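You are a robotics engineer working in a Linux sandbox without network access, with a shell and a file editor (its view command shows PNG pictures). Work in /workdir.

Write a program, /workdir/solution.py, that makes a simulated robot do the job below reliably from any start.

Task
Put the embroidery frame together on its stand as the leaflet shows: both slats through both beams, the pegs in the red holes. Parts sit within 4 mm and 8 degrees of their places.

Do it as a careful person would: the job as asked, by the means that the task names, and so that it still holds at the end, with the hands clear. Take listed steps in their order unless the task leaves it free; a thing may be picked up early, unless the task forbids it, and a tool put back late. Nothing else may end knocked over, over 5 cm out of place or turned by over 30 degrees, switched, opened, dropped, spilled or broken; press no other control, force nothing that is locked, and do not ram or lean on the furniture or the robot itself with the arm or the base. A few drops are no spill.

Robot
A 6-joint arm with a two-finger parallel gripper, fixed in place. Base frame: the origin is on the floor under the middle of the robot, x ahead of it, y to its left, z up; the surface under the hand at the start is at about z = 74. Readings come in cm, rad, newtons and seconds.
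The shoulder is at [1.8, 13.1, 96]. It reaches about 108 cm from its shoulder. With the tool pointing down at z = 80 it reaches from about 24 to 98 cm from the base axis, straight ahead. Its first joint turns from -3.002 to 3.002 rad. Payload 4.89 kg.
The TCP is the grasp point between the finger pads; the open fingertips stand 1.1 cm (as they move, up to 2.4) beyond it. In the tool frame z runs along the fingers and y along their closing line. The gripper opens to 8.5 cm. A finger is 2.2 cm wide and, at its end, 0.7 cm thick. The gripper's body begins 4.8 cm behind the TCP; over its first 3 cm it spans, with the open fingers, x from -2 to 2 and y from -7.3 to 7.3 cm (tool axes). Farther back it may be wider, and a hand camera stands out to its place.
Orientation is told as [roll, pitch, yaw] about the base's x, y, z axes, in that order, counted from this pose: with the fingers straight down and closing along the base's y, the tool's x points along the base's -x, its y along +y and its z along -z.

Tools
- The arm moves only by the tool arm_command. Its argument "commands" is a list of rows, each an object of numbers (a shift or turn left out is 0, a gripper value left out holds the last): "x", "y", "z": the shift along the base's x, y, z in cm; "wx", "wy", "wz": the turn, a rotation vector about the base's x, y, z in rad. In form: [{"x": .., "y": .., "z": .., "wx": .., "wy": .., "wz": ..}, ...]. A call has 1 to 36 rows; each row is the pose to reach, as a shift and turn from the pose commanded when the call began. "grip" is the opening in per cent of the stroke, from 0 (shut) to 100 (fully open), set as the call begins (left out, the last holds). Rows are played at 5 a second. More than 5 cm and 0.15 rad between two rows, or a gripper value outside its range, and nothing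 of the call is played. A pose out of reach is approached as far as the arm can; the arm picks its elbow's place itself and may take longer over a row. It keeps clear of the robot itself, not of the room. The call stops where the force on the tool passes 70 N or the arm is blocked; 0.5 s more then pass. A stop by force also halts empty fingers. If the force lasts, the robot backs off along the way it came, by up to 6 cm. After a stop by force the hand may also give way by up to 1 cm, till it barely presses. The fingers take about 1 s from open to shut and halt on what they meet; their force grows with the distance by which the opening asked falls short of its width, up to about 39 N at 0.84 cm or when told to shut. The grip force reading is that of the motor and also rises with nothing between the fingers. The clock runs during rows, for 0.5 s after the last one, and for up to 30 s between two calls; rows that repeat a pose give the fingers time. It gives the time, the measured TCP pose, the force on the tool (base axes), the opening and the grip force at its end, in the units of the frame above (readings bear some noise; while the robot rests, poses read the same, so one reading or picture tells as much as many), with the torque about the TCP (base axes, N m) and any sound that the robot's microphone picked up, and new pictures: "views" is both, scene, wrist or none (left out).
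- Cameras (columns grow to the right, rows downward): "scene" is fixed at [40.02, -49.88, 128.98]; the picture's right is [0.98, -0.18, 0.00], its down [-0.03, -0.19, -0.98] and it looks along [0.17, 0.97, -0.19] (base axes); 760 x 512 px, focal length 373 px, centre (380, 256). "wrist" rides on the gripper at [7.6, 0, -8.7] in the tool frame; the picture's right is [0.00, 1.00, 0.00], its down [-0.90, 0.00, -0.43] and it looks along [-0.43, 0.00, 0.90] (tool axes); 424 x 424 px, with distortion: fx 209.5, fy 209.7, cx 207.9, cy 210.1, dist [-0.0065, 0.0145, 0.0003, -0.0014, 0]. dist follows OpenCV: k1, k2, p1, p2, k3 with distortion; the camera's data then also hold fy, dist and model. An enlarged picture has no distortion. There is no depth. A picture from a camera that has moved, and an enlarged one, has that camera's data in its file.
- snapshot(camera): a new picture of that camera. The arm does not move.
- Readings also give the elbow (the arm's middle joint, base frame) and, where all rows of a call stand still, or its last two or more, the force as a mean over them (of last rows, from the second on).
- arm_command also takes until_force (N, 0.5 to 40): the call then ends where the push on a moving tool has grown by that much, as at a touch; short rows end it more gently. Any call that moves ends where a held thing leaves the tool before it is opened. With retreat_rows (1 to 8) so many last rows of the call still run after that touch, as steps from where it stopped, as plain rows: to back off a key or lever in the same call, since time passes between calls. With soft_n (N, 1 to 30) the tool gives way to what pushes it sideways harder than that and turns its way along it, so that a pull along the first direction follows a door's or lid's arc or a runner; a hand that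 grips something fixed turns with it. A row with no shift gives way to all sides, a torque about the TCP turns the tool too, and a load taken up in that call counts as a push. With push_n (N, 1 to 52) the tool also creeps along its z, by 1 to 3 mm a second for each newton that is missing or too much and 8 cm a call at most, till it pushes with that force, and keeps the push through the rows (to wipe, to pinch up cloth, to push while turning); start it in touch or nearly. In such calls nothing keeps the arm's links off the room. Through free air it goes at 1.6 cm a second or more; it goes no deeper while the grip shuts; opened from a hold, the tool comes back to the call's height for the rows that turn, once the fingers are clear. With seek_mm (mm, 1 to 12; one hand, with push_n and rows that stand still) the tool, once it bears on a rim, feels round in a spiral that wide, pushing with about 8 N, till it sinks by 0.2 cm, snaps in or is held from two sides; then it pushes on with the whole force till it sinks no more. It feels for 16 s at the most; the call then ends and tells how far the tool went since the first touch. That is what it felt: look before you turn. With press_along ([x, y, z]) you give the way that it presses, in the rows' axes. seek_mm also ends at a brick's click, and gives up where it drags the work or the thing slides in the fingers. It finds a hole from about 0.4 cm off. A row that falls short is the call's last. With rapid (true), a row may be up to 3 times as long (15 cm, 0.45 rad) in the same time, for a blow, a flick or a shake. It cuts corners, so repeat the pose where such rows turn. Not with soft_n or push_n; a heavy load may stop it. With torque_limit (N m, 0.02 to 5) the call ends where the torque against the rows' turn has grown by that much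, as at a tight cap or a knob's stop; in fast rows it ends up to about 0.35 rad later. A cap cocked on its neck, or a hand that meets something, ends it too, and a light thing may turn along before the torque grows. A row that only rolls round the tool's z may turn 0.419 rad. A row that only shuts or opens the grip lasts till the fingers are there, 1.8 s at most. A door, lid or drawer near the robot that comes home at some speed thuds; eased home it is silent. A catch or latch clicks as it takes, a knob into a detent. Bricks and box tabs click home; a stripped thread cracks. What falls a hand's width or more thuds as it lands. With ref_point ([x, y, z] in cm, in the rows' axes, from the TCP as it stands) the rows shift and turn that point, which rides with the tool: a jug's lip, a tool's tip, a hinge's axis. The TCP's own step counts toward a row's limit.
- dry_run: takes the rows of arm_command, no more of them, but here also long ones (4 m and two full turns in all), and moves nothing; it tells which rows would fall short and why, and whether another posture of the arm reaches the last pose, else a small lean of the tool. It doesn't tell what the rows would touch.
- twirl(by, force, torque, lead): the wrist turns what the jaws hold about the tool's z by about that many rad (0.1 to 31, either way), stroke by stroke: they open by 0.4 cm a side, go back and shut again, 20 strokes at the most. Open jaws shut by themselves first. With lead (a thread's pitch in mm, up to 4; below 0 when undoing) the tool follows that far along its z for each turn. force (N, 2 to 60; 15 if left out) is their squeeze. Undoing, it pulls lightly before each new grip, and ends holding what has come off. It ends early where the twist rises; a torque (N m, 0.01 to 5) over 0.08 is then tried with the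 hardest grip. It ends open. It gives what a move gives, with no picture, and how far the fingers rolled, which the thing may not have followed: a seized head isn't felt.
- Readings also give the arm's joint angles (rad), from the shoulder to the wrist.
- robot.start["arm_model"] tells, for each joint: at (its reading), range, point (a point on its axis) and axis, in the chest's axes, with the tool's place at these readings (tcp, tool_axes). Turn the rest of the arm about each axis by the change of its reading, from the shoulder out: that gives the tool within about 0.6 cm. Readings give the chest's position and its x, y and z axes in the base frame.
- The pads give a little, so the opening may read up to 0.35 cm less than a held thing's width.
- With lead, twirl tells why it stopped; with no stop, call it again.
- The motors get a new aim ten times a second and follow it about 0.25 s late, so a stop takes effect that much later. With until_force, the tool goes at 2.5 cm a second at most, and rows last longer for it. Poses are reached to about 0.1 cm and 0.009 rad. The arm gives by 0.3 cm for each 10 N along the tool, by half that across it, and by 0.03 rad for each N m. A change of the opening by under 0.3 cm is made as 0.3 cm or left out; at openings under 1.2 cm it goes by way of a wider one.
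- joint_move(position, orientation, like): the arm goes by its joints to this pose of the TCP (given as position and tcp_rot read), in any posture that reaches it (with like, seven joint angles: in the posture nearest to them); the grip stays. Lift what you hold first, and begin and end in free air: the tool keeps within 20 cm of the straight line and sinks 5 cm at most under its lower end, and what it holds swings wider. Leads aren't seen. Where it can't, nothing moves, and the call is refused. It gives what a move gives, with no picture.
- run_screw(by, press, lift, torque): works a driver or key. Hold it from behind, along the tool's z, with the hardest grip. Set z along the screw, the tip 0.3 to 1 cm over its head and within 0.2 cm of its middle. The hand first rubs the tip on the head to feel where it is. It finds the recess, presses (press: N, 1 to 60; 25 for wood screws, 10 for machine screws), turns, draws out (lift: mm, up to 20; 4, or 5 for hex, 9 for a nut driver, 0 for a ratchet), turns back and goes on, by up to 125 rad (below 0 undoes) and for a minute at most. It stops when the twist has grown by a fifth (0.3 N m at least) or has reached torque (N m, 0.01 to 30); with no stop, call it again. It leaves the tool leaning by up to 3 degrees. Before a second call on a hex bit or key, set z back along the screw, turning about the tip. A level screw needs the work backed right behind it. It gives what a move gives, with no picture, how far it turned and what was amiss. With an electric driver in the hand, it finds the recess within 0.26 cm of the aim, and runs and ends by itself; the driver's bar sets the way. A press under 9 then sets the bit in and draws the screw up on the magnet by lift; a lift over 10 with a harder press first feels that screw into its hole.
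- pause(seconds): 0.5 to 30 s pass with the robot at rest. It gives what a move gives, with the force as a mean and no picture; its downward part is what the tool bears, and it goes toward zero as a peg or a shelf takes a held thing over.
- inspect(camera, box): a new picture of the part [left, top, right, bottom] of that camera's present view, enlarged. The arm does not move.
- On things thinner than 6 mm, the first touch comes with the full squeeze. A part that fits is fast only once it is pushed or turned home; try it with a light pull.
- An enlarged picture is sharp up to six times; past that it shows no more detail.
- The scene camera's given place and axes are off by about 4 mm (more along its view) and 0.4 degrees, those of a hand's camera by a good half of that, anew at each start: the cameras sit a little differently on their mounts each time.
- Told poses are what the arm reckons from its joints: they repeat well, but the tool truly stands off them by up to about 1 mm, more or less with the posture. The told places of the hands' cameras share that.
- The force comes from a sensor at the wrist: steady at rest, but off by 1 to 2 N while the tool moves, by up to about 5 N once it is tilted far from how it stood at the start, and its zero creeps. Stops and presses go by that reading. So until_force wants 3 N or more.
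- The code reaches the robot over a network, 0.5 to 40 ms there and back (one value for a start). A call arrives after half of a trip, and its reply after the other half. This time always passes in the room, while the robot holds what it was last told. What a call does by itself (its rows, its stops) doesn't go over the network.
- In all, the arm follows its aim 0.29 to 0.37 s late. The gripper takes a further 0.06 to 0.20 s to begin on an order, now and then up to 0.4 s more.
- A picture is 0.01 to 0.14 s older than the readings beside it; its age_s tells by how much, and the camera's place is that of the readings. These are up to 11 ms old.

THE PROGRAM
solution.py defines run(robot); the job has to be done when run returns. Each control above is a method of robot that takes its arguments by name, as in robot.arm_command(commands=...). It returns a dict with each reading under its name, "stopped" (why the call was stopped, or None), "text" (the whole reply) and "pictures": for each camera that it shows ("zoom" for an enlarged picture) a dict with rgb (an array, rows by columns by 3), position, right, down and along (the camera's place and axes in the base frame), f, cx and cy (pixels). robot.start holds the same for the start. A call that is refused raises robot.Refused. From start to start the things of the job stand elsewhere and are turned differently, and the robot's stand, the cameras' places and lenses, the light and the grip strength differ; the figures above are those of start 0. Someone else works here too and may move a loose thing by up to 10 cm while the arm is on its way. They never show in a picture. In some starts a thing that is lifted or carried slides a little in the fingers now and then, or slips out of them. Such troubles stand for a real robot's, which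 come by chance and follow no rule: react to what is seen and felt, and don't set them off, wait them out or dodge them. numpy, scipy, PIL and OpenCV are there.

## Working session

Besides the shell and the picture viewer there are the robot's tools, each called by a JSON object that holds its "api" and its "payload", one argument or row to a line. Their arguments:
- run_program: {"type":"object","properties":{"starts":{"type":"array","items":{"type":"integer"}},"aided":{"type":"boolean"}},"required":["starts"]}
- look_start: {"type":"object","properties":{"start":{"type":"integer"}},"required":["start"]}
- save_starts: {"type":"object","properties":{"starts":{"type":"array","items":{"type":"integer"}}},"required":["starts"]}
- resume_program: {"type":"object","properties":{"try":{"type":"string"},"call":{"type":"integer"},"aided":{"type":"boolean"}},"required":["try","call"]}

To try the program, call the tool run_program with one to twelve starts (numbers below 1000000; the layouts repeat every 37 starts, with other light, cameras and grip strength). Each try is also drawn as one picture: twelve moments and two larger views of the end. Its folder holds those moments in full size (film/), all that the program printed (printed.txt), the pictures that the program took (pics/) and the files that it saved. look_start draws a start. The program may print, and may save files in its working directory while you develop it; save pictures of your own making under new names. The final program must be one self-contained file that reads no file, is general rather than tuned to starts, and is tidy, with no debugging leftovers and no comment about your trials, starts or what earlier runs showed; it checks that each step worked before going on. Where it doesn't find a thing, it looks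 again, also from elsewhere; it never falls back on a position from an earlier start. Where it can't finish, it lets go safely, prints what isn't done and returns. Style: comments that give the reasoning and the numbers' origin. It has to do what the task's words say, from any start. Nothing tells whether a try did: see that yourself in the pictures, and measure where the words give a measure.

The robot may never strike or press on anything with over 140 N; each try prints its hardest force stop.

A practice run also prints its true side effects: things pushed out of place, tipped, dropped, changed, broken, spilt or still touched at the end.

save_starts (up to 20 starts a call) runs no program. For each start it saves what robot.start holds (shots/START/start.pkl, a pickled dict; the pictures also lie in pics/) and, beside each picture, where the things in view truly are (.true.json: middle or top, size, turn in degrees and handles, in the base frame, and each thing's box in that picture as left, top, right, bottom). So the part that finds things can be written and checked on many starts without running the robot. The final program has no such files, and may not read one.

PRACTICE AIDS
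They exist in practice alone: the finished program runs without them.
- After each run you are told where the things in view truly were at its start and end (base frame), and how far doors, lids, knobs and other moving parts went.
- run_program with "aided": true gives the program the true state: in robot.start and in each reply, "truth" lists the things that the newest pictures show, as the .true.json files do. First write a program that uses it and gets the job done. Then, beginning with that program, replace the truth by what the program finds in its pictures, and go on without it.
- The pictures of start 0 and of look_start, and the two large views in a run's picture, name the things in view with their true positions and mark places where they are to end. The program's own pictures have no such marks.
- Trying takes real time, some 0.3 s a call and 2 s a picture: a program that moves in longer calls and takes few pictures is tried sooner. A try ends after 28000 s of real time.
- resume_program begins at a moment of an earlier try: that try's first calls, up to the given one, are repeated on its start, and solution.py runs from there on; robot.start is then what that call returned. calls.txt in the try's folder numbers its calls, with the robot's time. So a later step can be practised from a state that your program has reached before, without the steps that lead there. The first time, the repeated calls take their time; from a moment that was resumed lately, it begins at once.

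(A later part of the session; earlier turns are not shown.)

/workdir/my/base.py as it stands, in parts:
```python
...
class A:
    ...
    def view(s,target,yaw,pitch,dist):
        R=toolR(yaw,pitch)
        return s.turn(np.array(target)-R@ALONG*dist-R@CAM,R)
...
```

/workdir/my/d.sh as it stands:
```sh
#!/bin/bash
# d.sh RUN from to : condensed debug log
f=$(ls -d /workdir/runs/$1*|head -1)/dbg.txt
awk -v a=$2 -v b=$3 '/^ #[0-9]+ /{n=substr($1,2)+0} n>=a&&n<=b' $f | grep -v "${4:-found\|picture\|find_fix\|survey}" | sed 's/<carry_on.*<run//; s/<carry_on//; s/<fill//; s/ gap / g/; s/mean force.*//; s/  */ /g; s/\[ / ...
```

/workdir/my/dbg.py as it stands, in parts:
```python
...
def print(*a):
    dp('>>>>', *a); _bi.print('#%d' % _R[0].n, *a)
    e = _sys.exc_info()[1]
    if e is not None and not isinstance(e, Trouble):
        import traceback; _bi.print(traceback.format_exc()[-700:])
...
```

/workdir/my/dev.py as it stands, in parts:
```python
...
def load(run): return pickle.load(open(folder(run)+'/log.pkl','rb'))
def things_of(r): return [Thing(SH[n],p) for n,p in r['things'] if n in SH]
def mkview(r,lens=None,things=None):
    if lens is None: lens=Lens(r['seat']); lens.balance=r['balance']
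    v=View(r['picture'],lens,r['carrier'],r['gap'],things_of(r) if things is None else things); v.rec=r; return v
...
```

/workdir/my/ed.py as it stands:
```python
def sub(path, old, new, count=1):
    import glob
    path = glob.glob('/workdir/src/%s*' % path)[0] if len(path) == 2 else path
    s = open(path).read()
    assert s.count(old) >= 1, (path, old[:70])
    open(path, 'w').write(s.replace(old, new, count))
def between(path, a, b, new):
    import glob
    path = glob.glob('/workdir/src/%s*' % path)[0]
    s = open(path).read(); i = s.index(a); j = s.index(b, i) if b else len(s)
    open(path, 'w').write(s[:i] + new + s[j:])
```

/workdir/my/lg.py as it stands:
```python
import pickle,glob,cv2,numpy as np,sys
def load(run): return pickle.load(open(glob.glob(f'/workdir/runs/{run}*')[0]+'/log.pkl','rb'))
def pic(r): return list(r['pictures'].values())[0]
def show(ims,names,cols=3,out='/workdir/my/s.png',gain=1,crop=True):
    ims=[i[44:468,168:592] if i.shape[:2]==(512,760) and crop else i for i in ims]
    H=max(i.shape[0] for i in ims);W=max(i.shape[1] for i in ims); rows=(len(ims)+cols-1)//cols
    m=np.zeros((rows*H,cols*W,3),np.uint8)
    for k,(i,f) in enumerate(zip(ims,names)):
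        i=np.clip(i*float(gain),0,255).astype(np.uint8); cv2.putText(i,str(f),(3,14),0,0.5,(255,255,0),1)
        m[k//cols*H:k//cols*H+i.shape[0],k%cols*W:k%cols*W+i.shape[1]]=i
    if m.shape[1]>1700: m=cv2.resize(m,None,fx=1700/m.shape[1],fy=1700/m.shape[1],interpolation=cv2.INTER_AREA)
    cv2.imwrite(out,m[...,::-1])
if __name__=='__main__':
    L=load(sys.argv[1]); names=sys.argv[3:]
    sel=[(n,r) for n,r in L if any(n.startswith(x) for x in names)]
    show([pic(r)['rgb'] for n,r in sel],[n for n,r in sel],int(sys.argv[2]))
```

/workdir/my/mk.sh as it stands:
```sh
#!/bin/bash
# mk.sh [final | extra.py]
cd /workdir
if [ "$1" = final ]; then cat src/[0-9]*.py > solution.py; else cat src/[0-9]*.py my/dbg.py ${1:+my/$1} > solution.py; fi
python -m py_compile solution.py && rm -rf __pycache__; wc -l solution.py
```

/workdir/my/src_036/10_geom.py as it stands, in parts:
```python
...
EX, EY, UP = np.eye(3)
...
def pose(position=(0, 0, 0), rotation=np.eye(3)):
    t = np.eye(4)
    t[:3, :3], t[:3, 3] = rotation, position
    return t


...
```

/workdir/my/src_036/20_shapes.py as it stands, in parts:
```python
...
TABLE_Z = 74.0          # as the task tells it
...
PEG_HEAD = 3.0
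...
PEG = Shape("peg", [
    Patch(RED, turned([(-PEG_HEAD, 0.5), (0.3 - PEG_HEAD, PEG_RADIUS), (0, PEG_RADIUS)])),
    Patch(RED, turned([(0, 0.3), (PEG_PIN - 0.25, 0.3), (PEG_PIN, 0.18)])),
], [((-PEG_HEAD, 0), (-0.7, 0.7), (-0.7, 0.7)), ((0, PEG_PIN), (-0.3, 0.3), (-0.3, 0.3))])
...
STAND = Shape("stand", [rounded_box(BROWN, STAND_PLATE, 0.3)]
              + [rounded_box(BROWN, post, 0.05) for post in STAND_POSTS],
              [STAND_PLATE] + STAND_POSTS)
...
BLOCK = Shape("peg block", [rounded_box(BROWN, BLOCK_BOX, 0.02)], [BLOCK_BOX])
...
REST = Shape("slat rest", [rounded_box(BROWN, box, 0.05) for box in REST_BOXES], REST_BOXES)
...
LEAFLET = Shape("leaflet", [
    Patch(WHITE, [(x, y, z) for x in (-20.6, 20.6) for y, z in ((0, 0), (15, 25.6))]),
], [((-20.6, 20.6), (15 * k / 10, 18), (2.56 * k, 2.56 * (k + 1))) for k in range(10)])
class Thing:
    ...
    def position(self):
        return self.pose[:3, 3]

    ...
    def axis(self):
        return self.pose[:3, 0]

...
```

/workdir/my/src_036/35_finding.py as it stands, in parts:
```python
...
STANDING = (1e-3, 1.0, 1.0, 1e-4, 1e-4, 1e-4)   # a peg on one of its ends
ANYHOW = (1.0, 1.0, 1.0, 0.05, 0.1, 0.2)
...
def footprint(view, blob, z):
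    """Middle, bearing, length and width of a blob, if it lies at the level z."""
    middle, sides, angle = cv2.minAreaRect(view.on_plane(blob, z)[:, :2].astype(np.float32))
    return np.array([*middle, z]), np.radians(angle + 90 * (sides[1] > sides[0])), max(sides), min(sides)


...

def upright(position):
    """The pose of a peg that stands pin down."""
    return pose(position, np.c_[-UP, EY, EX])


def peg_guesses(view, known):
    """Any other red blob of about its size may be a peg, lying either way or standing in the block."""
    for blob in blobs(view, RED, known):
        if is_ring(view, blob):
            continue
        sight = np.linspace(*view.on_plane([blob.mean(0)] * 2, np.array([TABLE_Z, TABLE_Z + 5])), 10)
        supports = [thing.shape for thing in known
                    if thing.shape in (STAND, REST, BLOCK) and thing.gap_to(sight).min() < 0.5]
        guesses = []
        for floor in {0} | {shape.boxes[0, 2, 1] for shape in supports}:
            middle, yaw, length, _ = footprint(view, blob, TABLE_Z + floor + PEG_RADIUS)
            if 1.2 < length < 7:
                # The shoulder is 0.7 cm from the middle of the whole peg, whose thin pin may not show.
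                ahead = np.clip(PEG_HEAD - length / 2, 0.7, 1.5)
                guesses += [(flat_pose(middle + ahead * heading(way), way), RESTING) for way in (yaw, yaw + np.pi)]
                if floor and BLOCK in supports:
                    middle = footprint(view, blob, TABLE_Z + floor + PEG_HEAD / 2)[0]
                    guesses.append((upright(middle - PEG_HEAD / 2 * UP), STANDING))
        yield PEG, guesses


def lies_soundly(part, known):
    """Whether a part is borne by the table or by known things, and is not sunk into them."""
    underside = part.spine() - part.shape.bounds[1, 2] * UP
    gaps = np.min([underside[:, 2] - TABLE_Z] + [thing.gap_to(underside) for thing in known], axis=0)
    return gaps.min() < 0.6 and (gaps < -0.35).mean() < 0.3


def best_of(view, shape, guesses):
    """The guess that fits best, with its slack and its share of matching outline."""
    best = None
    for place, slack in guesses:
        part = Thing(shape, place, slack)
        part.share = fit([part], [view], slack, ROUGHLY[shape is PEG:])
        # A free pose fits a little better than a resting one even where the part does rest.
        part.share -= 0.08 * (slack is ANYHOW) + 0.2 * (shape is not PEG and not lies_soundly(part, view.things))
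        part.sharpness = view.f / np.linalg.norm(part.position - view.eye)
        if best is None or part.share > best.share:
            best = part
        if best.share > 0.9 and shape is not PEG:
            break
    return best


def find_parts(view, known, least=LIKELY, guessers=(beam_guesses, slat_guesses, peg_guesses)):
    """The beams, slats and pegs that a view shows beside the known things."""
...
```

View /workdir/runs/038_start217/film.png

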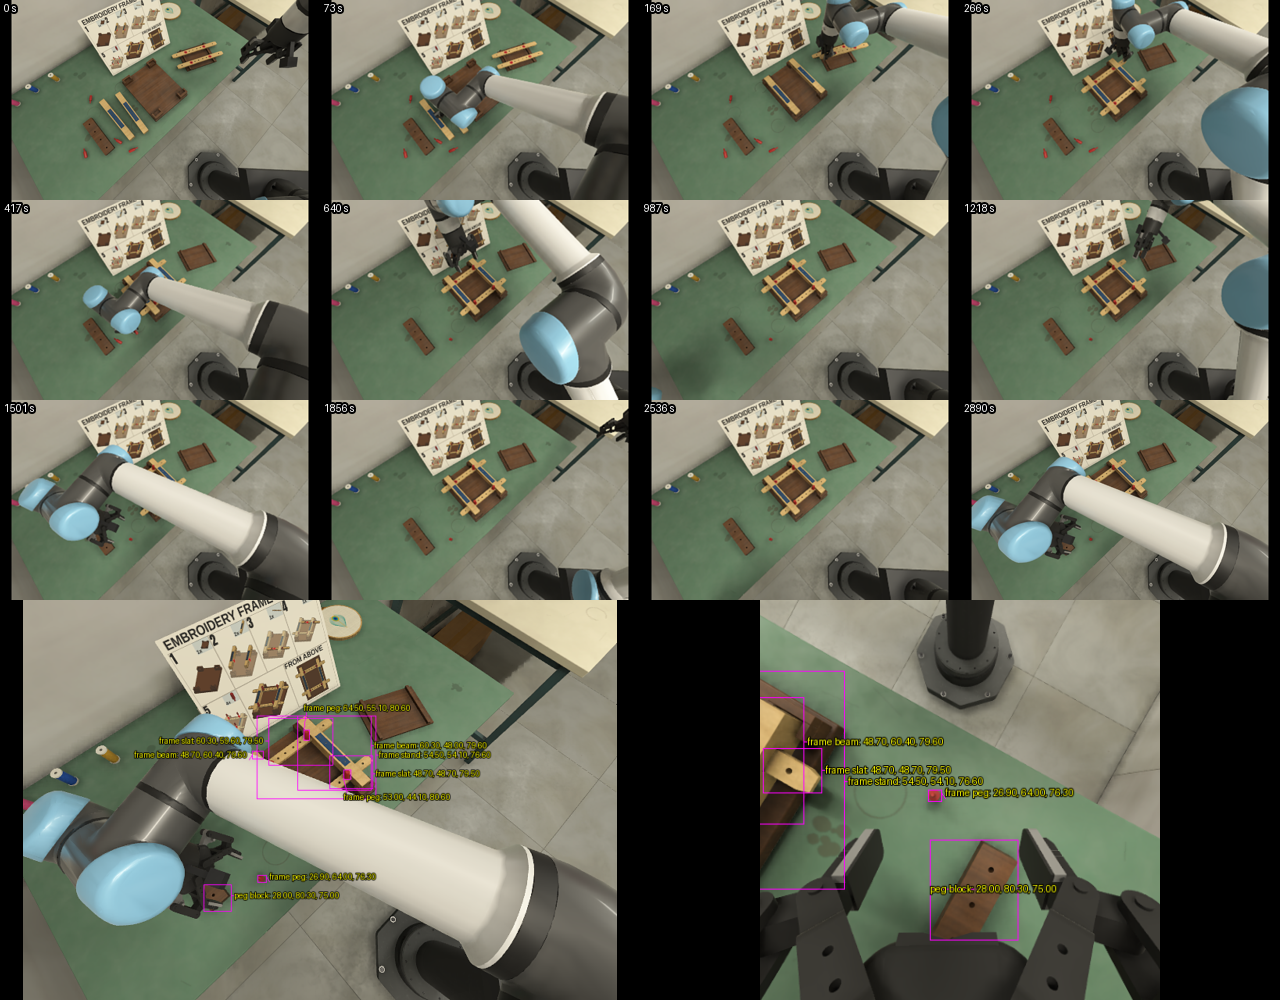

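```bash
cd /workdir && python - <<'E'
import sys; sys.path.insert(0,'my')
from ed import *
sub('35','''def upright(position):
    """The pose of a peg that stands pin down."""
    return pose(position, np.c_[-UP, EY, EX])
''','''def upright(position, pin=-UP):
    """The pose of a standing peg."""
    return pose(position, np.c_[pin, EY, np.cross(pin, EY)])
''')
sub('35','''    """Any other red blob of about its size may be a peg, lying either way or standing in the block."""''',
'''    """Any other red blob of about its size may be a peg: lying either way, in the block, or on its head."""''')
sub('35','''                if floor and BLOCK in supports:
                    middle = footprint(view, blob, TABLE_Z + floor + PEG_HEAD / 2)[0]
                    guesses.append((upright(middle - PEG_HEAD / 2 * UP), STANDING))
''','''                middle = footprint(view, blob, TABLE_Z + floor + PEG_HEAD / 2)[0]
                pin = -UP if floor and BLOCK in supports else UP
                guesses.append((upright(middle + PEG_HEAD / 2 * pin, pin), STANDING))
''')
sub('35','''        # A free pose fits a little better than a resting one even where the part does rest.
        part.share -= 0.08 * (slack is ANYHOW) + 0.2 * (shape is not PEG and not lies_soundly(part, view.things))
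''','''        # A free pose fits a little better than a resting one even where the part does rest.
        # A peg seldom stands on its head, and one that lies may look just so from the side.
        doubtful = slack is ANYHOW or part.axis[2] > 0.8
        part.share -= 0.08 * doubtful + 0.2 * (shape is not PEG and not lies_soundly(part, view.things))
''')
E
my/mk.sh
```

```text
2223 solution.py
```

{"api": "resume_program", "payload": {
  "try": "038_start217",
  "call": 226
}}

```text
start 217: the program ran to its end; ended at 794 s after 99 calls; force stops 0; side effects: none; picture: runs/039_start217/film.png
truly, at the start (base frame, cm): frame stand middle [54.6, 54.2, 76.6], turned -47.0 degrees; frame beam middle [40.4, 65.3, 75.6], turned -49.0 degrees; frame beam middle [36.6, 72.5, 75.6], turned -45.0 degrees; frame slat middle [74.3, 27.5, 76.3], turned -67.0 degrees; frame slat middle [81.7, 30.6, 76.3], turned -67.0 degrees; frame peg middle [26.0, 70.6, 74.7], turned -27.0 degrees; frame peg middle [19.8, 85.3, 74.7], turned -62.0 degrees; frame peg middle [47.0, 88.7, 74.7], turned 96.0 degrees; frame peg middle [22.3, 62.5, 74.7], turned -153.0 degrees; slat rest middle [78.0, 29.1, 74.9], turned -67.0 degrees
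truly, at the end (base frame, cm): frame stand middle [54.5, 54.1, 76.6], turned -47.0 degrees; frame beam middle [60.3, 48.0, 79.6], turned -47.0 degrees; frame beam middle [48.7, 60.4, 79.6], turned -47.0 degrees; frame slat middle [48.7, 48.7, 79.5], turned 133.0 degrees; frame slat middle [60.3, 59.6, 79.5], turned 133.0 degrees; frame peg middle [56.1, 64.2, 80.6], turned 70.0 degrees; frame peg middle [44.5, 53.2, 80.6], turned -151.0 degrees; frame peg middle [64.5, 55.1, 80.6], turned 69.0 degrees; frame peg middle [53.0, 44.1, 80.6], turned 59.0 degrees; frame leaflet middle [82.8, 68.2, 87.3], turned -52.0 degrees; slat rest middle [78.0, 29.1, 74.9], turned -67.0 degrees
#35 Looking again, for the arm was stopped on its way.
#99 The frame is put together.
```

```bash
cd /workdir && my/d.sh 039_start217 24 72 "picture\|sits_in\|survey" 200 | cut -c1-200
```

```text
 fit calibrate slat q0.87 [48.83 48.67 79.55] y-46.89 t[0 0] moved [-0.5 -0.15 0 ] [0 0 0.01]
 fit calibrate slat q0.89 [48.83 48.67 79.55] y-46.89 t[0.01 0 ] moved [0. 0 0] [0. -0.01 0 ]
 fit calibrate slat q0.86 [48.83 48.67 79.55] y-46.89 t[0.01 0 ] moved [0 0 0] [0. 0 0]
 fit calibrate slat q0.86 [48.83 48.67 79.55] y-46.89 t[0 0] moved [0 0 0.] [0 0.01 0 ]
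 fit calibrate slat q0.85 [48.83 48.67 79.55] y-46.88 t[0 0] moved [0 0 0] [0. 0 0.01]
 fit calibrate slat q0.88 [48.83 48.67 79.55] y-46.88 t[0 0] moved [0. 0 0.] [0 0 0]
== seat [0.23 0.05 0.08] [0.0009 0.0053 -0.0001]
 fit find_fixtures leaflet q0.71 [75.83 62.04 74. ] y-52.13 t[0. 0] moved [-0.14 -0.11 0 ] [0. 0 -0.13]
 fit find_fixtures stand q0.57 [54.66 54.07 74. ] y43.07 t[0 0] moved [0.52 -0.41 0 ] [0 0 -0.93]
 fit find_fixtures slat rest q0.99 [78.03 28.98 74. ] y113.26 t[0. 0] moved [-0.03 -0.02 0 ] [0. 0 1.26]
 fit find_fixtures peg block q1.00 [28.07 80.34 74. ] y44.99 t[0. 0] moved [0.29 0.2 0 ] [0 0 0.99]
 fit study stand q0.81 [54.69 54.16 74. ] y43.19 t[0 0] moved [-0.05 0.51 0 ] [0 0 0.06]
 fit study leaflet q0.76 [75.92 62.02 74. ] y-51.90 t[0. 0] moved [-0.46 -0.07 0 ] [0. 0 0.89]
 fit study slat rest q0.96 [78.05 29.03 74. ] y113.32 t[0 0] moved [0.55 -0.1 0 ] [0. 0 0.03]
 fit study peg block q1.00 [28.08 80.37 74. ] y45.02 t[0. 0] moved [-0.27 0.52 0 ] [0 0 0.19]
 fit study leaflet q0.89 [75.93 62.01 74. ] y-51.83 t[0. 0] moved [0.09 0.06 0 ] [0. 0 0.29]
 fit study stand q0.59 [54.62 54.07 74. ] y43.10 t[0 0] moved [-0.03 0.03 0 ] [0. 0 0.03]
 fit study slat rest q0.98 [78.01 29.01 74. ] y113.35 t[0. 0] moved [0.03 0.01 0 ] [0 0 0.09]
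 fit study peg block q1.00 [28.08 80.36 74. ] y45.05 t[0. 0] moved [0.02 0 0 ] [0 0 0.06]
 found beam [60.48 48.04 79.55] y43.20 t[0. 0] q0.76; beam [48.84 60.42 79.55] y43.21 t[0 0] q0.85; peg [46.04 53.41 76.7 ] y-153.26 t[0. 0] q0.81; peg [27.03 64.11 77. ] y-110.15 t[90. 0] q0.77 | loo
 found peg [26.96 64.18 77. ] y-147.41 t[90. 0] q0.84 | loose bbpp
 found beam [62.7 48.61 75.55] y43.86 t[0. 0] q0.67; beam [48.83 60.43 79.55] y43.36 t[0. 0] q0.79; slat [48.92 48.69 79.55] y133.13 t[0. 0] q0.81; peg [27. 64.06 77. ] y-67.09 t[90. 0] q0.84; peg [67
 found beam [48.79 60.43 79.55] y43.35 t[0. 0] q0.76; beam [61.57 49.71 75.55] y42.85 t[0. 0] q0.75; peg [26.97 64.02 77. ] y-40.35 t[90. 0] q0.90; peg [53.71 45.51 79. ] y15.52 t[90. 0] q0.67; peg [6
 found beam [60.39 47.96 79.55] y43.33 t[0. 0] q0.79; slat [49.41 62.9 76.3 ] y43.35 t[0. 0] q0.46; peg [52.88 46.08 76.7 ] y-99.36 t[0. 0] q0.94; peg [65.42 58.77 76.7 ] y-115.05 t[0. 0] q0.76 | loos
 found | loose bpbpbspp
 #25 t614 travel<look<check_frame r28 [53.45, 52.74, 102.98] g8.47 F[-1.8, 0.0, 0.1] 
 fit check_frame stand q0.86 [54.66 54.1 74. ] y43.25 t[0 0] moved [-0.06 -0.02 0 ] [0. 0 0.06]
 #27 t618 travel<look<check_frame r15 [63.49, 53.34, 101.46] g8.47 F[-0.5, 0.3, 0.2] 
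 fit check_frame stand q0.84 [54.62 54.13 74. ] y43.29 t[0 0] moved [-0.01 0.05 0 ] [0. 0 0.04]
 #29 t624 travel<look<scan r19 [27.94, 66.97, 91.87] g8.47 F[-0.8, 1.1, -0.2] 
 found peg [26.96 64.1 77. ] y-5.38 t[90. 0] q0.59 | loose bpsppp
 fit look_closely peg q0.67 [26.95 64.1 77. ] y-5.65 t[90. 0] moved [0 0 0.] [0 0 0]
 #31 t626 travel<look<look_closely r8 [26.95, 57.47, 90.71] g8.47 F[-1.2, -0.3, 0.4] 
 #33 t628 travel<look<look_closely r9 [26.01, 68.14, 91.63] g8.47 F[-0.5, 1.2, 0.0] 
 fit look_closely peg q0.81 [26.97 64.11 77. ] y-59.10 t[90. 0] moved [0 0 -0.01] [0. 0 0]
== take peg at [26.97 64.11 77. ] y-59.10 t[90. 0] cost 1.0 along -0.5 fingers [-0.34 0 -0.94] g3.0 goal [29.49 68.06 74.7 ] y2.20 t[0. 0]
 #35 t635 travel<take<fetch r28 [25.04, 64.69, 87.66] g8.47 F[0.7, 1.3, -0.4] out of reach, approached as far as the arm can: row 24 (row 24: the arm would meet the robot's body; short by 0.2 cm and 0
>>>> Looking again, for the arm was stopped on its way.
 fit find_fixtures leaflet q0.57 [75.88 61.95 74. ] y-51.97 t[0. 0] moved [-0.03 -0.13 0 ] [0. 0 0.03]
 fit find_fixtures stand q0.69 [54.59 54.13 74. ] y43.37 t[0. 0] moved [-0.2 0.38 0 ] [0 0 -0.63]
 fit find_fixtures slat rest q0.95 [78.02 29.01 74. ] y113.26 t[0 0] moved [0. -0.03 0 ] [0 0 1.26]
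 fit find_fixtures peg block q1.00 [28.06 80.35 74. ] y45.00 t[0 0] moved [0.29 0.2 0 ] [0. 0 1.]
 fit study stand q0.69 [54.59 54.13 74. ] y43.37 t[0 0] moved [-0.01 0.02 0 ] [0 0 0.08]
 fit study leaflet q0.57 [75.88 61.95 74. ] y-51.97 t[0. 0] moved [0.01 -0.08 0 ] [0. 0 -0.14]
 fit study slat rest q0.95 [78.02 29.01 74. ] y113.26 t[0 0] moved [0. -0.02 0 ] [0 0 -0.09]
 fit study peg block q1.00 [28.07 80.35 74. ] y45.00 t[0. 0] moved [-0.02 0.01 0 ] [0. 0 -0.05]
 fit study leaflet q0.56 [75.88 61.95 74. ] y-51.97 t[0. 0] moved [0. 0 0] [0. 0 0]
 fit study stand q0.70 [54.59 54.13 74. ] y43.37 t[0. 0] moved [0 0 0.] [0 0 0]
 fit study slat rest q0.95 [78.02 29.01 74. ] y113.26 t[0 0] moved [0. 0 0] [0 0 0.]
 fit study peg block q1.00 [28.07 80.35 74. ] y45.00 t[0 0] moved [0. 0 0] [0. 0 0.]
 found peg [27.01 64.1 77. ] y-136.05 t[90. 0] q0.82 | loose bpsppp
 found peg [26.98 64.09 77. ] y-51.62 t[90. 0] q0.87 | loose bpsppp
 found peg [26.97 63.98 77. ] y-40.78 t[90. 0] q0.85 | loose bpspp
 found | loose bpspp
 found | loose bpspp
 #46 t656 travel<look<check_frame r16 [53.27, 52.67, 103.02] g8.47 F[-1.0, 0.9, 0.1] 
 fit check_frame stand q0.97 [54.65 54.08 74. ] y43.34 t[0. 0] moved [0. -0.08 0 ] [0 0 -0.02]
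 #48 t660 travel<look<check_frame r15 [63.43, 53.27, 101.47] g8.47 F[-1.6, 0.3, -0.4] 
 fit check_frame stand q0.85 [54.62 54.13 74. ] y43.28 t[0. 0] moved [0.01 0.05 0 ] [0. 0 -0.06]
 #50 t666 travel<look<scan r16 [65.61, 57.17, 91.59] g8.47 F[-0.9, 0.4, 0.3] 
 found | loose bspp
 #52 t668 travel<look<scan r5 [55.07, 48.19, 91.59] g8.47 F[-0.3, 0.8, -0.5] 
 found | loose bspp
 fit look_closely peg q0.00 [52.88 46.08 76.7 ] y-99.36 t[0. 0] moved [0. 0 0.] [0. 0 0.]
 #54 t670 travel<look<look_closely r9 [45.81, 49.72, 89.71] g8.47 F[-0.4, 0.9, -0.5] 
 #56 t674 travel<look<look_closely r16 [61.99, 44.57, 88.82] g8.47 F[-1.9, 0.7, 0.3] 
 fit look_closely peg q0.00 [52.88 46.08 76.7 ] y-99.36 t[0. 0] moved [0. 0 0.] [0. 0 0.]
 fit refit_freely peg q0.00 [54.6 47.45 78.65] y0.00 t[0. 0] moved [0. 0 0.] [0. 0 0.]
 fit refit_freely peg q0.00 [54.24 47.45 77.68] y0.00 t[-40.11 0 ] moved [0. 0 0.] [0. 0 0.]
 fit refit_freely peg q0.00 [54.24 47.45 79.62] y0.00 t[40.11 0 ] moved [0. 0 0.] [0. 0 0.]
 fit refit_freely peg q0.00 [53.35 47.45 77.17] y0.00 t[-80.21 0 ] moved [0. 0 0.] [0. 0 0.]
 fit refit_freely peg q0.00 [53.35 47.45 80.13] y0.00 t[80.21 0 ] moved [0. 0 0.] [0. 0 0.]
 fit refit_freely peg q0.00 [54.16 48.51 78.65] y45.00 t[0. 0] moved [0. 0 0.] [0. 0 0.]
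 fit refit_freely peg q0.00 [53.91 48.27 77.68] y45.00 t[-40.11 0 ] moved [0. 0 0.] [0. 0 0.]
 fit refit_freely peg q0.00 [53.91 48.27 79.62] y45.00 t[40.11 0 ] moved [0. 0 0.] [0. 0 0.]
 fit refit_freely peg q0.00 [53.28 47.63 77.17] y45.00 t[-80.21 0 ] moved [0. 0 0.] [0. 0 0.]
 fit refit_freely peg q0.00 [53.28 47.63 80.13] y45.00 t[80.21 0 ] moved [0. 0 0.] [0. 0 0.]
 fit refit_freely peg q0.00 [53.1 48.95 78.65] y90.00 t[0. 0] moved [0. 0 0.] [0. 0 0.]
 fit refit_freely peg q0.00 [53.1 48.6 77.68] y90.00 t[-40.11 0 ] moved [0. 0 0.] [0. 0 0.]
 fit refit_freely peg q0.00 [53.1 48.6 79.62] y90.00 t[40.11 0 ] moved [0. 0 0.] [0. 0 0.]
 fit refit_freely peg q0.00 [53.1 47.71 77.17] y90.00 t[-80.21 0 ] moved [0. 0 0.] [0. 0 0.]
 fit refit_freely peg q0.00 [53.1 47.71 80.13] y90.00 t[80.21 0 ] moved [0. 0 0.] [0. 0 0.]
 fit refit_freely peg q0.00 [52.04 48.51 78.65] y135.00 t[0. 0] moved [0. 0 0.] [0. 0 0.]
 fit refit_freely peg q0.00 [52.29 48.27 77.68] y135.00 t[-40.11 0 ] moved [0. 0 0.] [0. 0 0.]
 fit refit_freely peg q0.00 [52.29 48.27 79.62] y135.00 t[40.11 0 ] moved [0. 0 0.] [0. 0 0.]
 fit refit_freely peg q0.00 [52.92 47.63 77.17] y135.00 t[-80.21 0 ] moved [0. 0 0.] [0. 0 0.]
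 fit refit_freely peg q0.00 [52.92 47.63 80.13] y135.00 t[80.21 0 ] moved [0. 0 0.] [0. 0 0.]
 fit refit_freely peg q0.00 [51.6 47.45 78.65] y180.00 t[0. 0] moved [0. 0 0.] [0. 0 0.]
 fit refit_freely peg q0.00 [51.95 47.45 77.68] y180.00 t[-40.11 0 ] moved [0. 0 0.] [0. 0 0.]
 fit refit_freely peg q0.00 [51.95 47.45 79.62] y180.00 t[40.11 0 ] moved [0. 0 0.] [0. 0 0.]
 fit refit_freely peg q0.00 [52.84 47.45 77.17] y180.00 t[-80.21 0 ] moved [0. 0 0.] [0. 0 0.]
 fit refit_freely peg q0.00 [52.84 47.45 80.13] y180.00 t[80.21 0 ] moved [0. 0 0.] [0. 0 0.]
 fit refit_freely peg q0.00 [52.04 46.39 78.65] y-135.00 t[0. 0] moved [0. 0 0.] [0. 0 0.]
 fit refit_freely peg q0.00 [52.29 46.64 77.68] y-135.00 t[-40.11 0 ] moved [0. 0 0.] [0. 0 0.]
 fit refit_freely peg q0.00 [52.29 46.64 79.62] y-135.00 t[40.11 0 ] moved [0. 0 0.] [0. 0 0]
 fit refit_freely peg q0.00 [52.92 47.27 77.17] y-135.00 t[-80.21 0 ] moved [0. 0 0.] [0. 0 0.]
 fit refit_freely peg q0.00 [52.92 47.27 80.13] y-135.00 t[80.21 0 ] moved [0. 0 0.] [0. 0 0.]
 fit refit_freely peg q0.00 [53.1 45.95 78.65] y-90.00 t[0. 0] moved [0. 0 0.] [0. 0 0.]
 fit refit_freely peg q0.00 [53.1 46.31 77.68] y-90.00 t[-40.11 0 ] moved [0. 0 0.] [0. 0 0.]
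 fit refit_freely peg q0.00 [53.1 46.31 79.62] y-90.00 t[40.11 0 ] moved [0. 0 0.] [0. 0 0]
 fit refit_freely peg q0.00 [53.1 47.2 77.17] y-90.00 t[-80.21 0 ] moved [0. 0 0.] [0. 0 0.]
 fit refit_freely peg q0.00 [53.1 47.2 80.13] y-90.00 t[80.21 0 ] moved [0. 0 0.] [0. 0 0.]
 fit refit_freely peg q0.00 [54.16 46.39 78.65] y-45.00 t[0. 0] moved [0. 0 0.] [0. 0 0.]
 fit refit_freely peg q0.00 [53.91 46.64 77.68] y-45.00 t[-40.11 0 ] moved [0. 0 0.] [0. 0 0.]
 fit refit_freely peg q0.00 [53.91 46.64 79.62] y-45.00 t[40.11 0 ] moved [0. 0 0.] [0. 0 0.]
 fit refit_freely peg q0.00 [53.28 47.27 77.17] y-45.00 t[-80.21 0 ] moved [0. 0 0.] [0. 0 0.]
 fit refit_freely peg q0.00 [53.28 47.27 80.13] y-45.00 t[80.21 0 ] moved [0. 0 0.] [0. 0 0.]
 #58 t683 travel<look<scan r20 [51.34, 48.69, 91.63] g8.47 F[-0.4, 1.6, -0.4] 
 found | loose bspp
 fit look_closely peg q0.00 [52.88 46.08 76.7 ] y-99.36 t[0. 0] moved [0. 0 0.] [0. 0 0.]
 #60 t685 travel<look<look_closely r8 [47.45, 40.2, 89.7] g8.47 F[0.4, 1.2, -0.3] 
 #62 t688 travel<look<look_closely r12 [53.11, 54.94, 89.0] g8.47 F[-0.6, 1.6, -1.3] 
 fit look_closely peg q0.00 [52.88 46.08 76.7 ] y-99.36 t[0. 0] moved [0. 0 0.] [0. 0 0.]
 fit refit_freely peg q0.00 [54.59 47.44 78.65] y0.00 t[0 0] moved [0. 0 0.] [0 0 0.]
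 fit refit_freely peg q0.00 [54.23 47.44 77.68] y0.00 t[-40.11 0 ] moved [0. 0 0.] [0. 0 0.]
 fit refit_freely peg q0.00 [54.23 47.44 79.62] y-0.00 t[40.11 0 ] moved [0. 0 0.] [0 0 0]
 fit refit_freely peg q0.00 [53.34 47.44 77.17] y0.00 t[-80.21 0 ] moved [0. 0 0.] [0. 0 0.]
 fit refit_freely peg q0.00 [53.34 47.44 80.13] y0.00 t[80.21 0 ] moved [0. 0 0.] [0. 0 0.]
 fit refit_freely peg q0.00 [54.15 48.5 78.65] y45.00 t[0. 0] moved [0. 0 0.] [0 0 0]
 fit refit_freely peg q0.00 [53.9 48.25 77.68] y45.00 t[-40.11 0 ] moved [0. 0 0.] [0. 0 0.]
 fit refit_freely peg q0.00 [53.9 48.25 79.62] y45.00 t[40.11 0 ] moved [0. 0 0.] [0. 0 0.]
 fit refit_freely peg q0.00 [53.27 47.62 77.17] y45.00 t[-80.21 0 ] moved [0. 0 0.] [0. 0 0.]
 fit refit_freely peg q0.00 [53.27 47.62 80.13] y45.00 t[80.21 0 ] moved [0. 0 0.] [0. 0 0.]
 fit refit_freely peg q0.00 [53.09 48.94 78.65] y90.00 t[0. 0] moved [0. 0 0.] [0. 0 0.]
 fit refit_freely peg q0.00 [53.09 48.58 77.68] y90.00 t[-40.11 0 ] moved [0. 0 0.] [0. 0 0.]
 fit refit_freely peg q0.00 [53.09 48.58 79.62] y90.00 t[40.11 0 ] moved [0. 0 0.] [0. 0 0.]
 fit refit_freely peg q0.00 [53.09 47.69 77.17] y90.00 t[-80.21 0 ] moved [0. 0 0.] [0. 0 0.]
 fit refit_freely peg q0.00 [53.09 47.69 80.13] y90.00 t[80.21 0 ] moved [0. 0 0.] [0. 0 0.]
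 fit refit_freely peg q0.00 [52.02 48.5 78.65] y135.00 t[0. 0] moved [0. 0 0.] [0. 0 0.]
 fit refit_freely peg q0.00 [52.27 48.25 77.68] y135.00 t[-40.11 0 ] moved [0. 0 0.] [0. 0 0.]
 fit refit_freely peg q0.00 [52.27 48.25 79.62] y135.00 t[40.11 0 ] moved [0. 0 0.] [0. 0 0.]
 fit refit_freely peg q0.00 [52.91 47.62 77.17] y135.00 t[-80.21 0 ] moved [0. 0 0.] [0. 0 0.]
 fit refit_freely peg q0.00 [52.91 47.62 80.13] y135.00 t[80.21 0 ] moved [0. 0 0.] [0. 0 0.]
 fit refit_freely peg q0.00 [51.59 47.44 78.65] y180.00 t[0. 0] moved [0. 0 0.] [0. 0 0.]
 fit refit_freely peg q0.00 [51.94 47.44 77.68] y180.00 t[-40.11 0 ] moved [0. 0 0.] [0 0 0]
 fit refit_freely peg q0.00 [51.94 47.44 79.62] y180.00 t[40.11 0 ] moved [0. 0 0.] [0. 0 0.]
 fit refit_freely peg q0.00 [52.83 47.44 77.17] y180.00 t[-80.21 0 ] moved [0. 0 0.] [0. 0 0.]
 fit refit_freely peg q0.00 [52.83 47.44 80.13] y180.00 t[80.21 0 ] moved [0. 0 0.] [0. 0 0.]
 fit refit_freely peg q0.00 [52.02 46.37 78.65] y-135.00 t[0. 0] moved [0. 0 0.] [0. 0 0.]
 fit refit_freely peg q0.00 [52.27 46.62 77.68] y-135.00 t[-40.11 0 ] moved [0. 0 0.] [0. 0 0.]
 fit refit_freely peg q0.00 [52.27 46.62 79.62] y-135.00 t[40.11 0 ] moved [0. 0 0.] [0. 0 0.]
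 fit refit_freely peg q0.00 [52.91 47.26 77.17] y-135.00 t[-80.21 0 ] moved [0. 0 0.] [0. 0 0.]
 fit refit_freely peg q0.00 [52.91 47.26 80.13] y-135.00 t[80.21 0 ] moved [0. 0 0.] [0. 0 0.]
 fit refit_freely peg q0.00 [53.09 45.94 78.65] y-90.00 t[0. 0] moved [0. 0 0.] [0. 0 0.]
 fit refit_freely peg q0.00 [53.09 46.29 77.68] y-90.00 t[-40.11 0 ] moved [0. 0 0.] [0. 0 0.]
 fit refit_freely peg q0.00 [53.09 46.29 79.62] y-90.00 t[40.11 0 ] moved [0. 0 0.] [0. 0 0.]
 fit refit_freely peg q0.00 [53.09 47.18 77.17] y-90.00 t[-80.21 0 ] moved [0. 0 0.] [0. 0 0.]
 fit refit_freely peg q0.00 [53.09 47.18 80.13] y-90.00 t[80.21 0 ] moved [0. 0 0.] [0. 0 0.]
 fit refit_freely peg q0.00 [54.15 46.37 78.65] y-45.00 t[0. 0] moved [0. 0 0.] [0. 0 0.]
 fit refit_freely peg q0.00 [53.9 46.62 77.68] y-45.00 t[-40.11 0 ] moved [0. 0 0.] [0. 0 0.]
 fit refit_freely peg q0.00 [53.9 46.62 79.62] y-45.00 t[40.11 0 ] moved [0. 0 0.] [0 0 0]
 fit refit_freely peg q0.00 [53.27 47.26 77.17] y-45.00 t[-80.21 0 ] moved [0. 0 0.] [0. 0 0.]
 fit refit_freely peg q0.00 [53.27 47.26 80.13] y-45.00 t[80.21 0 ] moved [0. 0 0.] [0. 0 0.]
 #64 t697 travel<look<scan r21 [27.92, 66.96, 91.94] g8.47 F[-0.1, 1.2, -0.7] 
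 found peg [26.93 64.12 77. ] y1.83 t[90. 0] q0.59 | loose bsp
 fit look_closely peg q0.67 [26.93 64.12 77. ] y-58.99 t[90. 0] moved [0 0.01 0.03] [0. 0 0.]
 #66 t700 travel<look<look_closely r9 [19.8, 62.08, 90.29] g8.47 F[0.3, 0.7, -0.5] 
 #68 t703 travel<look<look_closely r14 [34.14, 66.1, 90.28] g8.47 F[-1.3, 1.0, 0.3] 
 fit look_closely peg q0.80 [26.95 64.1 77. ] y-74.48 t[90. 0] moved [0 -0.01 -0.02] [0. 0 0]
 fit refit_freely peg q0.28 [27.75 64.04 77.49] y-5.38 t[54.94 1.64] moved [-0.69 -0.06 1.06] [0.05 -55. -3.59]
 fit refit_freely peg q0.40 [28.21 64.74 74.72] y26.98 t[-55.71 11.31] moved [0.56 0.63 -0.5 ] [0 18.18 15.07]
 fit refit_freely peg q0.41 [27.37 64.05 77.69] y-9.92 t[79.16 1.7 ] moved [-0.36 -0.06 0.69] [0 -39.2 -2.01]
 fit refit_freely peg q0.65 [27.02 64.14 74.26] y25.80 t[-88.14 0.81] moved [0.65 0.04 -0.29] [0 8.11 0.81]
 fit refit_freely peg q0.78 [26.96 64.11 76.96] y-38.44 t[88.46 0.96] moved [-0.98 0 0.08] [0. -8.58 -0.96]
 fit refit_freely peg q0.22 [28.44 64.97 75.46] y29.95 t[-26.48 -3.19] moved [0.17 -0.44 -0.97] [0. 26.77 -13.95]
 fit refit_freely peg q0.31 [28.58 65.03 74.55] y29.18 t[-40.95 -7.77] moved [1.09 -0.5 -0.28] [0. 1.91 -11.88]
 fit refit_freely peg q0.80 [26.96 64.1 76.96] y-33.36 t[88.34 1.62] moved [-1.15 -0.01 0.4 ] [0 -49.54 -1.85]
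 fit refit_freely peg q0.66 [27.02 64.14 74.27] y21.91 t[-88.23 -0.69] moved [0.65 -0.03 -0.29] [0 8.16 -0.7 ]
 fit refit_freely peg q0.79 [26.95 64.11 76.95] y-36.29 t[88.45 1.53] moved [-0.98 0 0.08] [0. -9.55 -1.54]
 fit refit_freely peg q0.25 [26.97 65.01 78.95] y88.04 t[69.28 0.45] moved [-0.6 -0.02 2.52] [-0.08 -69.28 -0.96]
 fit refit_freely peg q0.35 [27.42 65.04 74.48] y62.82 t[-65.51 -9.11] moved [0.47 -0.47 -0.89] [-0.13 27.5 -11.32]
 fit refit_freely peg q0.64 [26.94 64.11 77.06] y-19.16 t[88.53 1.4 ] moved [-1.09 0.01 0.48] [-0.08 -50.36 -1.62]
 fit refit_freely peg q0.65 [27. 64.14 74.27] y29.06 t[-88.62 -1.2 ] moved [0.64 -0.05 -0.33] [-0.01 9.12 -1.21]
 fit refit_freely peg q0.79 [26.95 64.11 76.95] y-35.51 t[88.44 1.27] moved [-0.98 -0.01 0.09] [0 -10.69 -1.28]
 fit refit_freely peg q0.25 [25.01 65.54 77.08] y143.49 t[8.48 -0.56] moved [0.89 0.35 0.65] [0.06 -8.51 8.43]
 fit refit_freely peg q0.64 [26.87 64.13 74.33] y161.19 t[-88.34 0.72] moved [-0.09 0.04 -1.56] [-0.09 48.4 0.87]
 fit refit_freely peg q0.31 [26.6 64.35 78.27] y143.48 t[80.11 -1.35] moved [0. 0.07 1.14] [-0.05 -40.11 1.56]
 fit refit_freely peg q0.65 [26.89 64.15 74.28] y144.53 t[-88.36 0.27] moved [0.63 0.01 -0.3 ] [0 8.16 0.27]
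 fit refit_freely peg q0.78 [26.96 64.11 76.95] y-38.93 t[88.49 0.16] moved [-0.98 -0.01 0.09] [0. -11.29 -0.16]
 fit refit_freely peg q0.40 [25.85 64.19 74.46] y175.20 t[-64.54 -1.32] moved [-0.4 -0.09 -1.97] [-0.03 64.58 -2.55]
 fit refit_freely peg q0.45 [26.26 63.96 74.39] y-169.20 t[-73.86 2.63] moved [0.34 0.14 -1.12] [0.05 33.99 3.15]
 fit refit_freely peg q0.32 [26.07 63.57 78.1 ] y-147.88 t[65.7 -10.57] moved [0.24 0.54 0.71] [0.02 -28.48 13.19]
 fit refit_freely peg q0.65 [26.89 64.14 74.28] y145.87 t[-88.35 -0.92] moved [0.63 -0.04 -0.31] [0 8.42 -0.93]
 fit refit_freely peg q0.78 [26.95 64.11 76.96] y-71.53 t[88.99 -0.96] moved [-0.98 0 0.1 ] [0 -10.11 0.96]
 fit refit_freely peg q0.21 [25.49 63.39 76.64] y-153.13 t[18.01 2.76] moved [0.03 -0.52 0.21] [0.01 -18.31 -17.52]
 fit refit_freely peg q0.65 [26.88 64.12 74.31] y165.63 t[-88.48 -1.3 ] moved [-0.11 -0.06 -1.6 ] [-0.02 49.11 -1.47]
 fit refit_freely peg q0.28 [25.28 63.16 78.37] y-150.59 t[40.01 7.7 ] moved [1.17 -0.51 0.29] [0.01 -0.95 -11.88]
 fit refit_freely peg q0.64 [26.89 64.13 74.32] y157.69 t[-88.81 -1.1 ] moved [0.59 -0.06 -0.34] [-0.01 9.33 -1.1 ]
 fit refit_freely peg q0.79 [26.95 64.1 76.96] y-76.57 t[88.97 -0.88] moved [-0.98 0 0.1 ] [0 -9.24 0.88]
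 fit refit_freely peg q0.35 [26.54 62.75 74.77] y-106.47 t[-55.55 -5.3 ] moved [-0.15 -0.41 -1.66] [-0.63 56.16 -10.57]
 fit refit_freely peg q0.56 [26.88 64.11 74.49] y174.47 t[-88.94 -1.06] moved [-0.26 -0.06 -1.49] [-0.03 49.99 -1.19]
 fit refit_freely peg q0.29 [26.66 61.94 77.91] y-97.17 t[28.68 3.51] moved [1.1 -0.28 -0.26] [-0.07 11.19 -6.32]
 fit refit_freely peg q0.65 [26.89 64.14 74.29] y150.14 t[-88.5 -1.3] moved [0.61 -0.06 -0.4 ] [0 10.53 -1.31]
 fit refit_freely peg q0.79 [26.96 64.11 76.96] y-64.33 t[89. -0.43] moved [-0.98 0.01 0.09] [0. -8.89 0.43]
 fit refit_freely peg q0.25 [28.74 62.6 77.43] y-39.98 t[17.52 -0.72] moved [0.83 0.2 1. ] [0.01 -17.54 4.86]
 fit refit_freely peg q0.33 [27.43 63.02 74.58] y-66.06 t[-61.96 -7.78] moved [0.54 -0.42 -0.7 ] [0.02 23.23 -10. ]
 fit refit_freely peg q0.33 [28.18 63.78 78.82] y-14.75 t[59.25 -11.81] moved [0.88 0.64 1.12] [0.01 -22.17 15.32]
 fit refit_freely peg q0.64 [26.89 64.14 74.29] y152.13 t[-88.51 -0.44] moved [0.6 -0.02 -0.43] [0. 11.21 -0.44]
 fit refit_freely peg q0.80 [26.96 64.11 76.96] y-47.18 t[88.58 0.05] moved [-0.98 0.01 0.09] [0. -8.36 -0.05]
== take peg at [26.95 64.1 77. ] y-74.48 t[90. 0] cost 1.8 along -0.5 fingers [-0.64 0 -0.77] g3.0 goal [29.49 68.06 74.7 ] y2.20 t[0. 0]
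 #70 t714 travel<take<fetch r29 [24.9, 64.06, 86.06] g8.47 F[0.9, 1.6, -0.7] 
 fit measure peg q0.60 [26.94 64.08 77. ] y-92.01 t[90. 0] moved [0 -0.02 0.02] [0 0 0]
 #72 t718 take<fetch<work_on r19 [24.93, 64.03, 77.44] g3.04 F[1.0, 1.5, -0.1] 
```

```bash
cd /workdir/my && cat dev.py | head -60
```

```text
import sys,glob,pickle; sys.path.insert(0,'/workdir/my')
from lg import show
def lib(upto='99'):
    return ''.join(open(f).read() for f in sorted(glob.glob('/workdir/src/[0-9]*.py')) if f.split('/')[-1][:2]<=upto)
exec(compile(lib(),'lib','exec'))
np.set_printoptions(suppress=True,linewidth=200)
SH={s.name:s for s in (BEAM,SLAT,PEG,STAND,BLOCK,REST,LEAFLET,*RIGHTED)}
def folder(run): return sorted(glob.glob(f'/workdir/runs/{run}' if '_' in run else f'/workdir/runs/{run}*'))[0]
def load(run): return pickle.load(open(folder(run)+'/log.pkl','rb'))
def things_of(r): return [Thing(SH[n],p) for n,p in r['things'] if n in SH]
def mkview(r,lens=None,things=None):
    if lens is None: lens=Lens(r['seat']); lens.balance=r['balance']
    v=View(r['picture'],lens,r['carrier'],r['gap'],things_of(r) if things is None else things); v.rec=r; return v
PAL=np.array([[90,90,90],[0,140,0],[240,200,100],[110,60,20],[255,0,0],[0,0,255],[255,255,255],[0,0,0]],np.uint8)
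def draw(v,things,reach=0.1,lab=False):
    im=PAL[v.labels].copy() if lab else np.clip(v.rgb*1.3,0,255).astype(np.uint8)
    if not lab: im[v.labels==HAND]=im[v.labels==HAND]//2+np.array([30,0,40],np.uint8)
    for t in things:
        s=outline_samples(v,t)
        if not s or not len(s[0]): continue
        own,at,n,r,c=s; sc=v.f/np.linalg.norm(t.position-v.camera[:3,3]); off=find_edges(v,at,n,c,max(1.5,reach*sc))
        for a,o in zip(at,off): cv2.circle(im,(int(a[0]*16),int(a[1]*16)),12,(255,0,255) if np.isnan(o) else (0,255,255) if abs(o)<max(1.2,.06*sc) else (255,255,0),-1,cv2.LINE_AA,4)
    return im
def desc(T): return '%s y%.2f t%s' % (np.round(T[:3, 3], 2), np.degrees(bearing(T[:3, 0])), np.round(np.degrees(np.arcsin(np.clip(T[2, :2],-1,1))), 2))
def d6(T): return '%s %s' % (np.round(T[:3, 3], 2), np.round(np.degrees(rotvec(T)), 2))
def bench_at(run,n):
    """the bench as the log knew it at picture n"""
    log=load(run); b=Bench(); b.map_table([mkview(r) for r in log if r['where'].startswith('survey') and r['n']<=n][-12:])
    r=[r for r in log if r['n']<=n][-1]
    for t in things_of(r):
        t.share=0.9; t.slack=RESTING
        if t.shape in (STAND,REST,BLOCK,LEAFLET): b.fixtures.append(t); continue
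        pl=[p for p in PLACES if p[0] is t.shape and p not in b.fitted and distance(b.goal(p),t.pose)<0.35]
        if pl: b.fitted[pl[0]]=t
        else: b.loose.append(t)
    return b
```

```bash
cd /workdir/my && cat > t30.py <<'E'
from dev import *
tot=0;st=0
for s in range(112,124):
    log=load(f'036_start{s}')
    fx=None
    for r in log:
        if r['where'].startswith('look<check_frame'): fx=[t for t in things_of(r) if t.shape in (STAND,REST,BLOCK,LEAFLET)];break
    out=[]
    for r in log:
        if r['where'].startswith('survey') and r['n']<30 or r['where'].startswith('look<scan'):
            known=fx if r['where'].startswith('survey') else [t for t in things_of(r) if t.shape is not PEG or t.position[2]>79]
            v=mkview(r,things=known)
            f=find_parts(v,known,guessers=(beam_guesses,slat_guesses,peg_guesses) if r['where'].startswith('survey') else (peg_guesses,))
            for p in f:
                if p.shape is PEG:
                    tot+=1
                    if p.axis[2]>0.8: st+=1; out.append((r['n'],r['where'][:9],np.round(p.position,1).tolist(),round(float(p.share),2)))
    print(s,out)
print(tot,st)
E
timeout 550 python t30.py | cut -c1-330
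```

```text
112 [(4, 'survey<ca', [68.0, 28.1, 77.9], 0.61)]
113 []
114 []
115 [(4, 'survey<ca', [36.4, 67.9, 77.0], 0.76)]
116 [(48, 'look<scan', [35.9, 74.7, 77.0], 0.85)]
117 []
118 []
119 []
120 [(187, 'look<scan', [40.4, 78.8, 77.0], 0.92)]
121 [(6, 'survey<ca', [47.5, 60.8, 77.0], 0.84)]
122 [(10, 'survey<ca', [15.5, 58.8, 77.0], 0.69)]
123 [(214, 'look<scan', [48.9, 69.5, 77.0], 0.89)]
359 7
```

```bash
cd /workdir && python - <<'E'
import sys; sys.path.insert(0,'my')
from ed import *
sub('35','''                middle = footprint(view, blob, TABLE_Z + floor + PEG_HEAD / 2)[0]
                pin = -UP if floor and BLOCK in supports else UP
                guesses.append((upright(middle + PEG_HEAD / 2 * pin, pin), STANDING))
''','''                # From the side, one on its head looks just like one that lies; from above it is shorter.
                pin = -UP if floor and BLOCK in supports else UP
                if pin[2] < 0 or length < PEG_HEAD:
                    middle = footprint(view, blob, TABLE_Z + floor + PEG_HEAD / 2)[0]
                    guesses.append((upright(middle + PEG_HEAD / 2 * pin, pin), STANDING))
''')
sub('35','''        # A peg seldom stands on its head, and one that lies may look just so from the side.
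        doubtful = slack is ANYHOW or part.axis[2] > 0.8
        part.share -= 0.08 * doubtful + 0.2''','''        part.share -= 0.08 * (slack is ANYHOW) + 0.2''')
E
my/mk.sh; cd my;  timeout 550 python t30.py | cut -c1-330 | grep -v "\[\]"
```

```text
2223 solution.py
112 [(4, 'survey<ca', [68.0, 28.1, 77.9], 0.69)]
116 [(48, 'look<scan', [35.9, 74.7, 77.0], 0.93)]
119 [(54, 'look<scan', [10.6, 60.7, 77.0], 0.47)]
120 [(187, 'look<scan', [40.4, 78.8, 77.0], 1.0)]
123 [(214, 'look<scan', [48.9, 69.5, 77.0], 0.97)]
360 5
```

{"api": "resume_program", "payload": {
  "try": "038_start217",
  "call": 226
}}

```text
start 217: the program ran to its end; ended at 764 s after 85 calls; force stops 0; side effects: none; picture: runs/040_start217/film.png
truly, at the start (base frame, cm): frame stand middle [54.6, 54.2, 76.6], turned -47.0 degrees; frame beam middle [40.4, 65.3, 75.6], turned -49.0 degrees; frame beam middle [36.6, 72.5, 75.6], turned -45.0 degrees; frame slat middle [74.3, 27.5, 76.3], turned -67.0 degrees; frame slat middle [81.7, 30.6, 76.3], turned -67.0 degrees; frame peg middle [26.0, 70.6, 74.7], turned -27.0 degrees; frame peg middle [19.8, 85.3, 74.7], turned -62.0 degrees; frame peg middle [47.0, 88.7, 74.7], turned 96.0 degrees; frame peg middle [22.3, 62.5, 74.7], turned -153.0 degrees; slat rest middle [78.0, 29.1, 74.9], turned -67.0 degrees
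truly, at the end (base frame, cm): frame stand middle [54.5, 54.1, 76.6], turned -47.0 degrees; frame beam middle [60.3, 48.0, 79.6], turned -47.0 degrees; frame beam middle [48.7, 60.4, 79.6], turned -47.0 degrees; frame slat middle [48.7, 48.7, 79.5], turned 133.0 degrees; frame slat middle [60.3, 59.7, 79.5], turned 133.0 degrees; frame peg middle [56.0, 64.2, 80.6], turned 40.0 degrees; frame peg middle [44.5, 53.2, 80.6], turned -151.0 degrees; frame peg middle [64.5, 55.1, 80.6], turned 69.0 degrees; frame peg middle [53.0, 44.1, 80.6], turned 59.0 degrees; frame leaflet middle [82.8, 68.2, 87.3], turned -52.0 degrees; slat rest middle [78.0, 29.1, 74.9], turned -67.0 degrees
#35 Looking again, for the arm was stopped on its way.
#85 The frame is put together.
```

```bash
cd /workdir && awk '$1>=150 && $1<=400' runs/038_start219/calls.txt | awk '{d=$2-p; p=$2; if($4=="inspect") printf "I%s ",$1; else printf "%.0f ",d}' | cut -c1-1500; python - <<'E'
import glob
fs=glob.glob('/workdir/runs/038_start219/pics/*_zoom.png')
num=sorted(int(f.split('/')[-1].split('_')[0]) for f in fs)
ins=[int(l.split()[0]) for l in open('/workdir/runs/038_start219/calls.txt') if 'inspect' in l]
print(); print(len(num),len(ins))
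E
```

```text
343 I151 5 I153 5 I155 2 5 7 2 I160 1 3 1 2 1 1 1 1 I169 2 I171 1 2 1 2 1 1 1 1 I180 2 I182 1 3 1 1 1 2 2 2 5 I192 4 I194 6 I196 2 I198 3 I200 5 I202 5 I204 2 5 6 2 I209 1 3 1 1 1 1 1 1 I218 1 I220 1 3 1 1 1 3 1 2 5 I230 4 I232 6 I234 8 I236 5 I238 2 5 7 2 I243 1 2 1 1 1 2 1 1 I252 2 I254 2 3 1 1 1 2 1 2 I263 2 I265 1 3 1 1 1 1 1 1 I274 2 I276 1 3 1 1 1 2 1 1 I285 2 I287 1 4 1 1 1 2 1 1 I296 2 I298 2 3 1 1 1 2 1 1 I307 2 I309 2 4 1 1 1 1 1 2 I318 2 I320 1 4 1 2 1 1 1 2 I329 2 2 8 2 3 1 3 7 I338 2 I340 2 I342 2 I344 2 I346 8 I348 4 I350 7 I352 6 I354 2 I356 3 I358 2 I360 2 I362 8 I364 4 I366 5 I368 1 I370 2 I372 5 I374 3 I376 2 1 I379 2 I381 1 1 3 4 I386 4 I388 6 I390 3 I392 4 I394 6 I396 5 I398 2 5 

150 150
```

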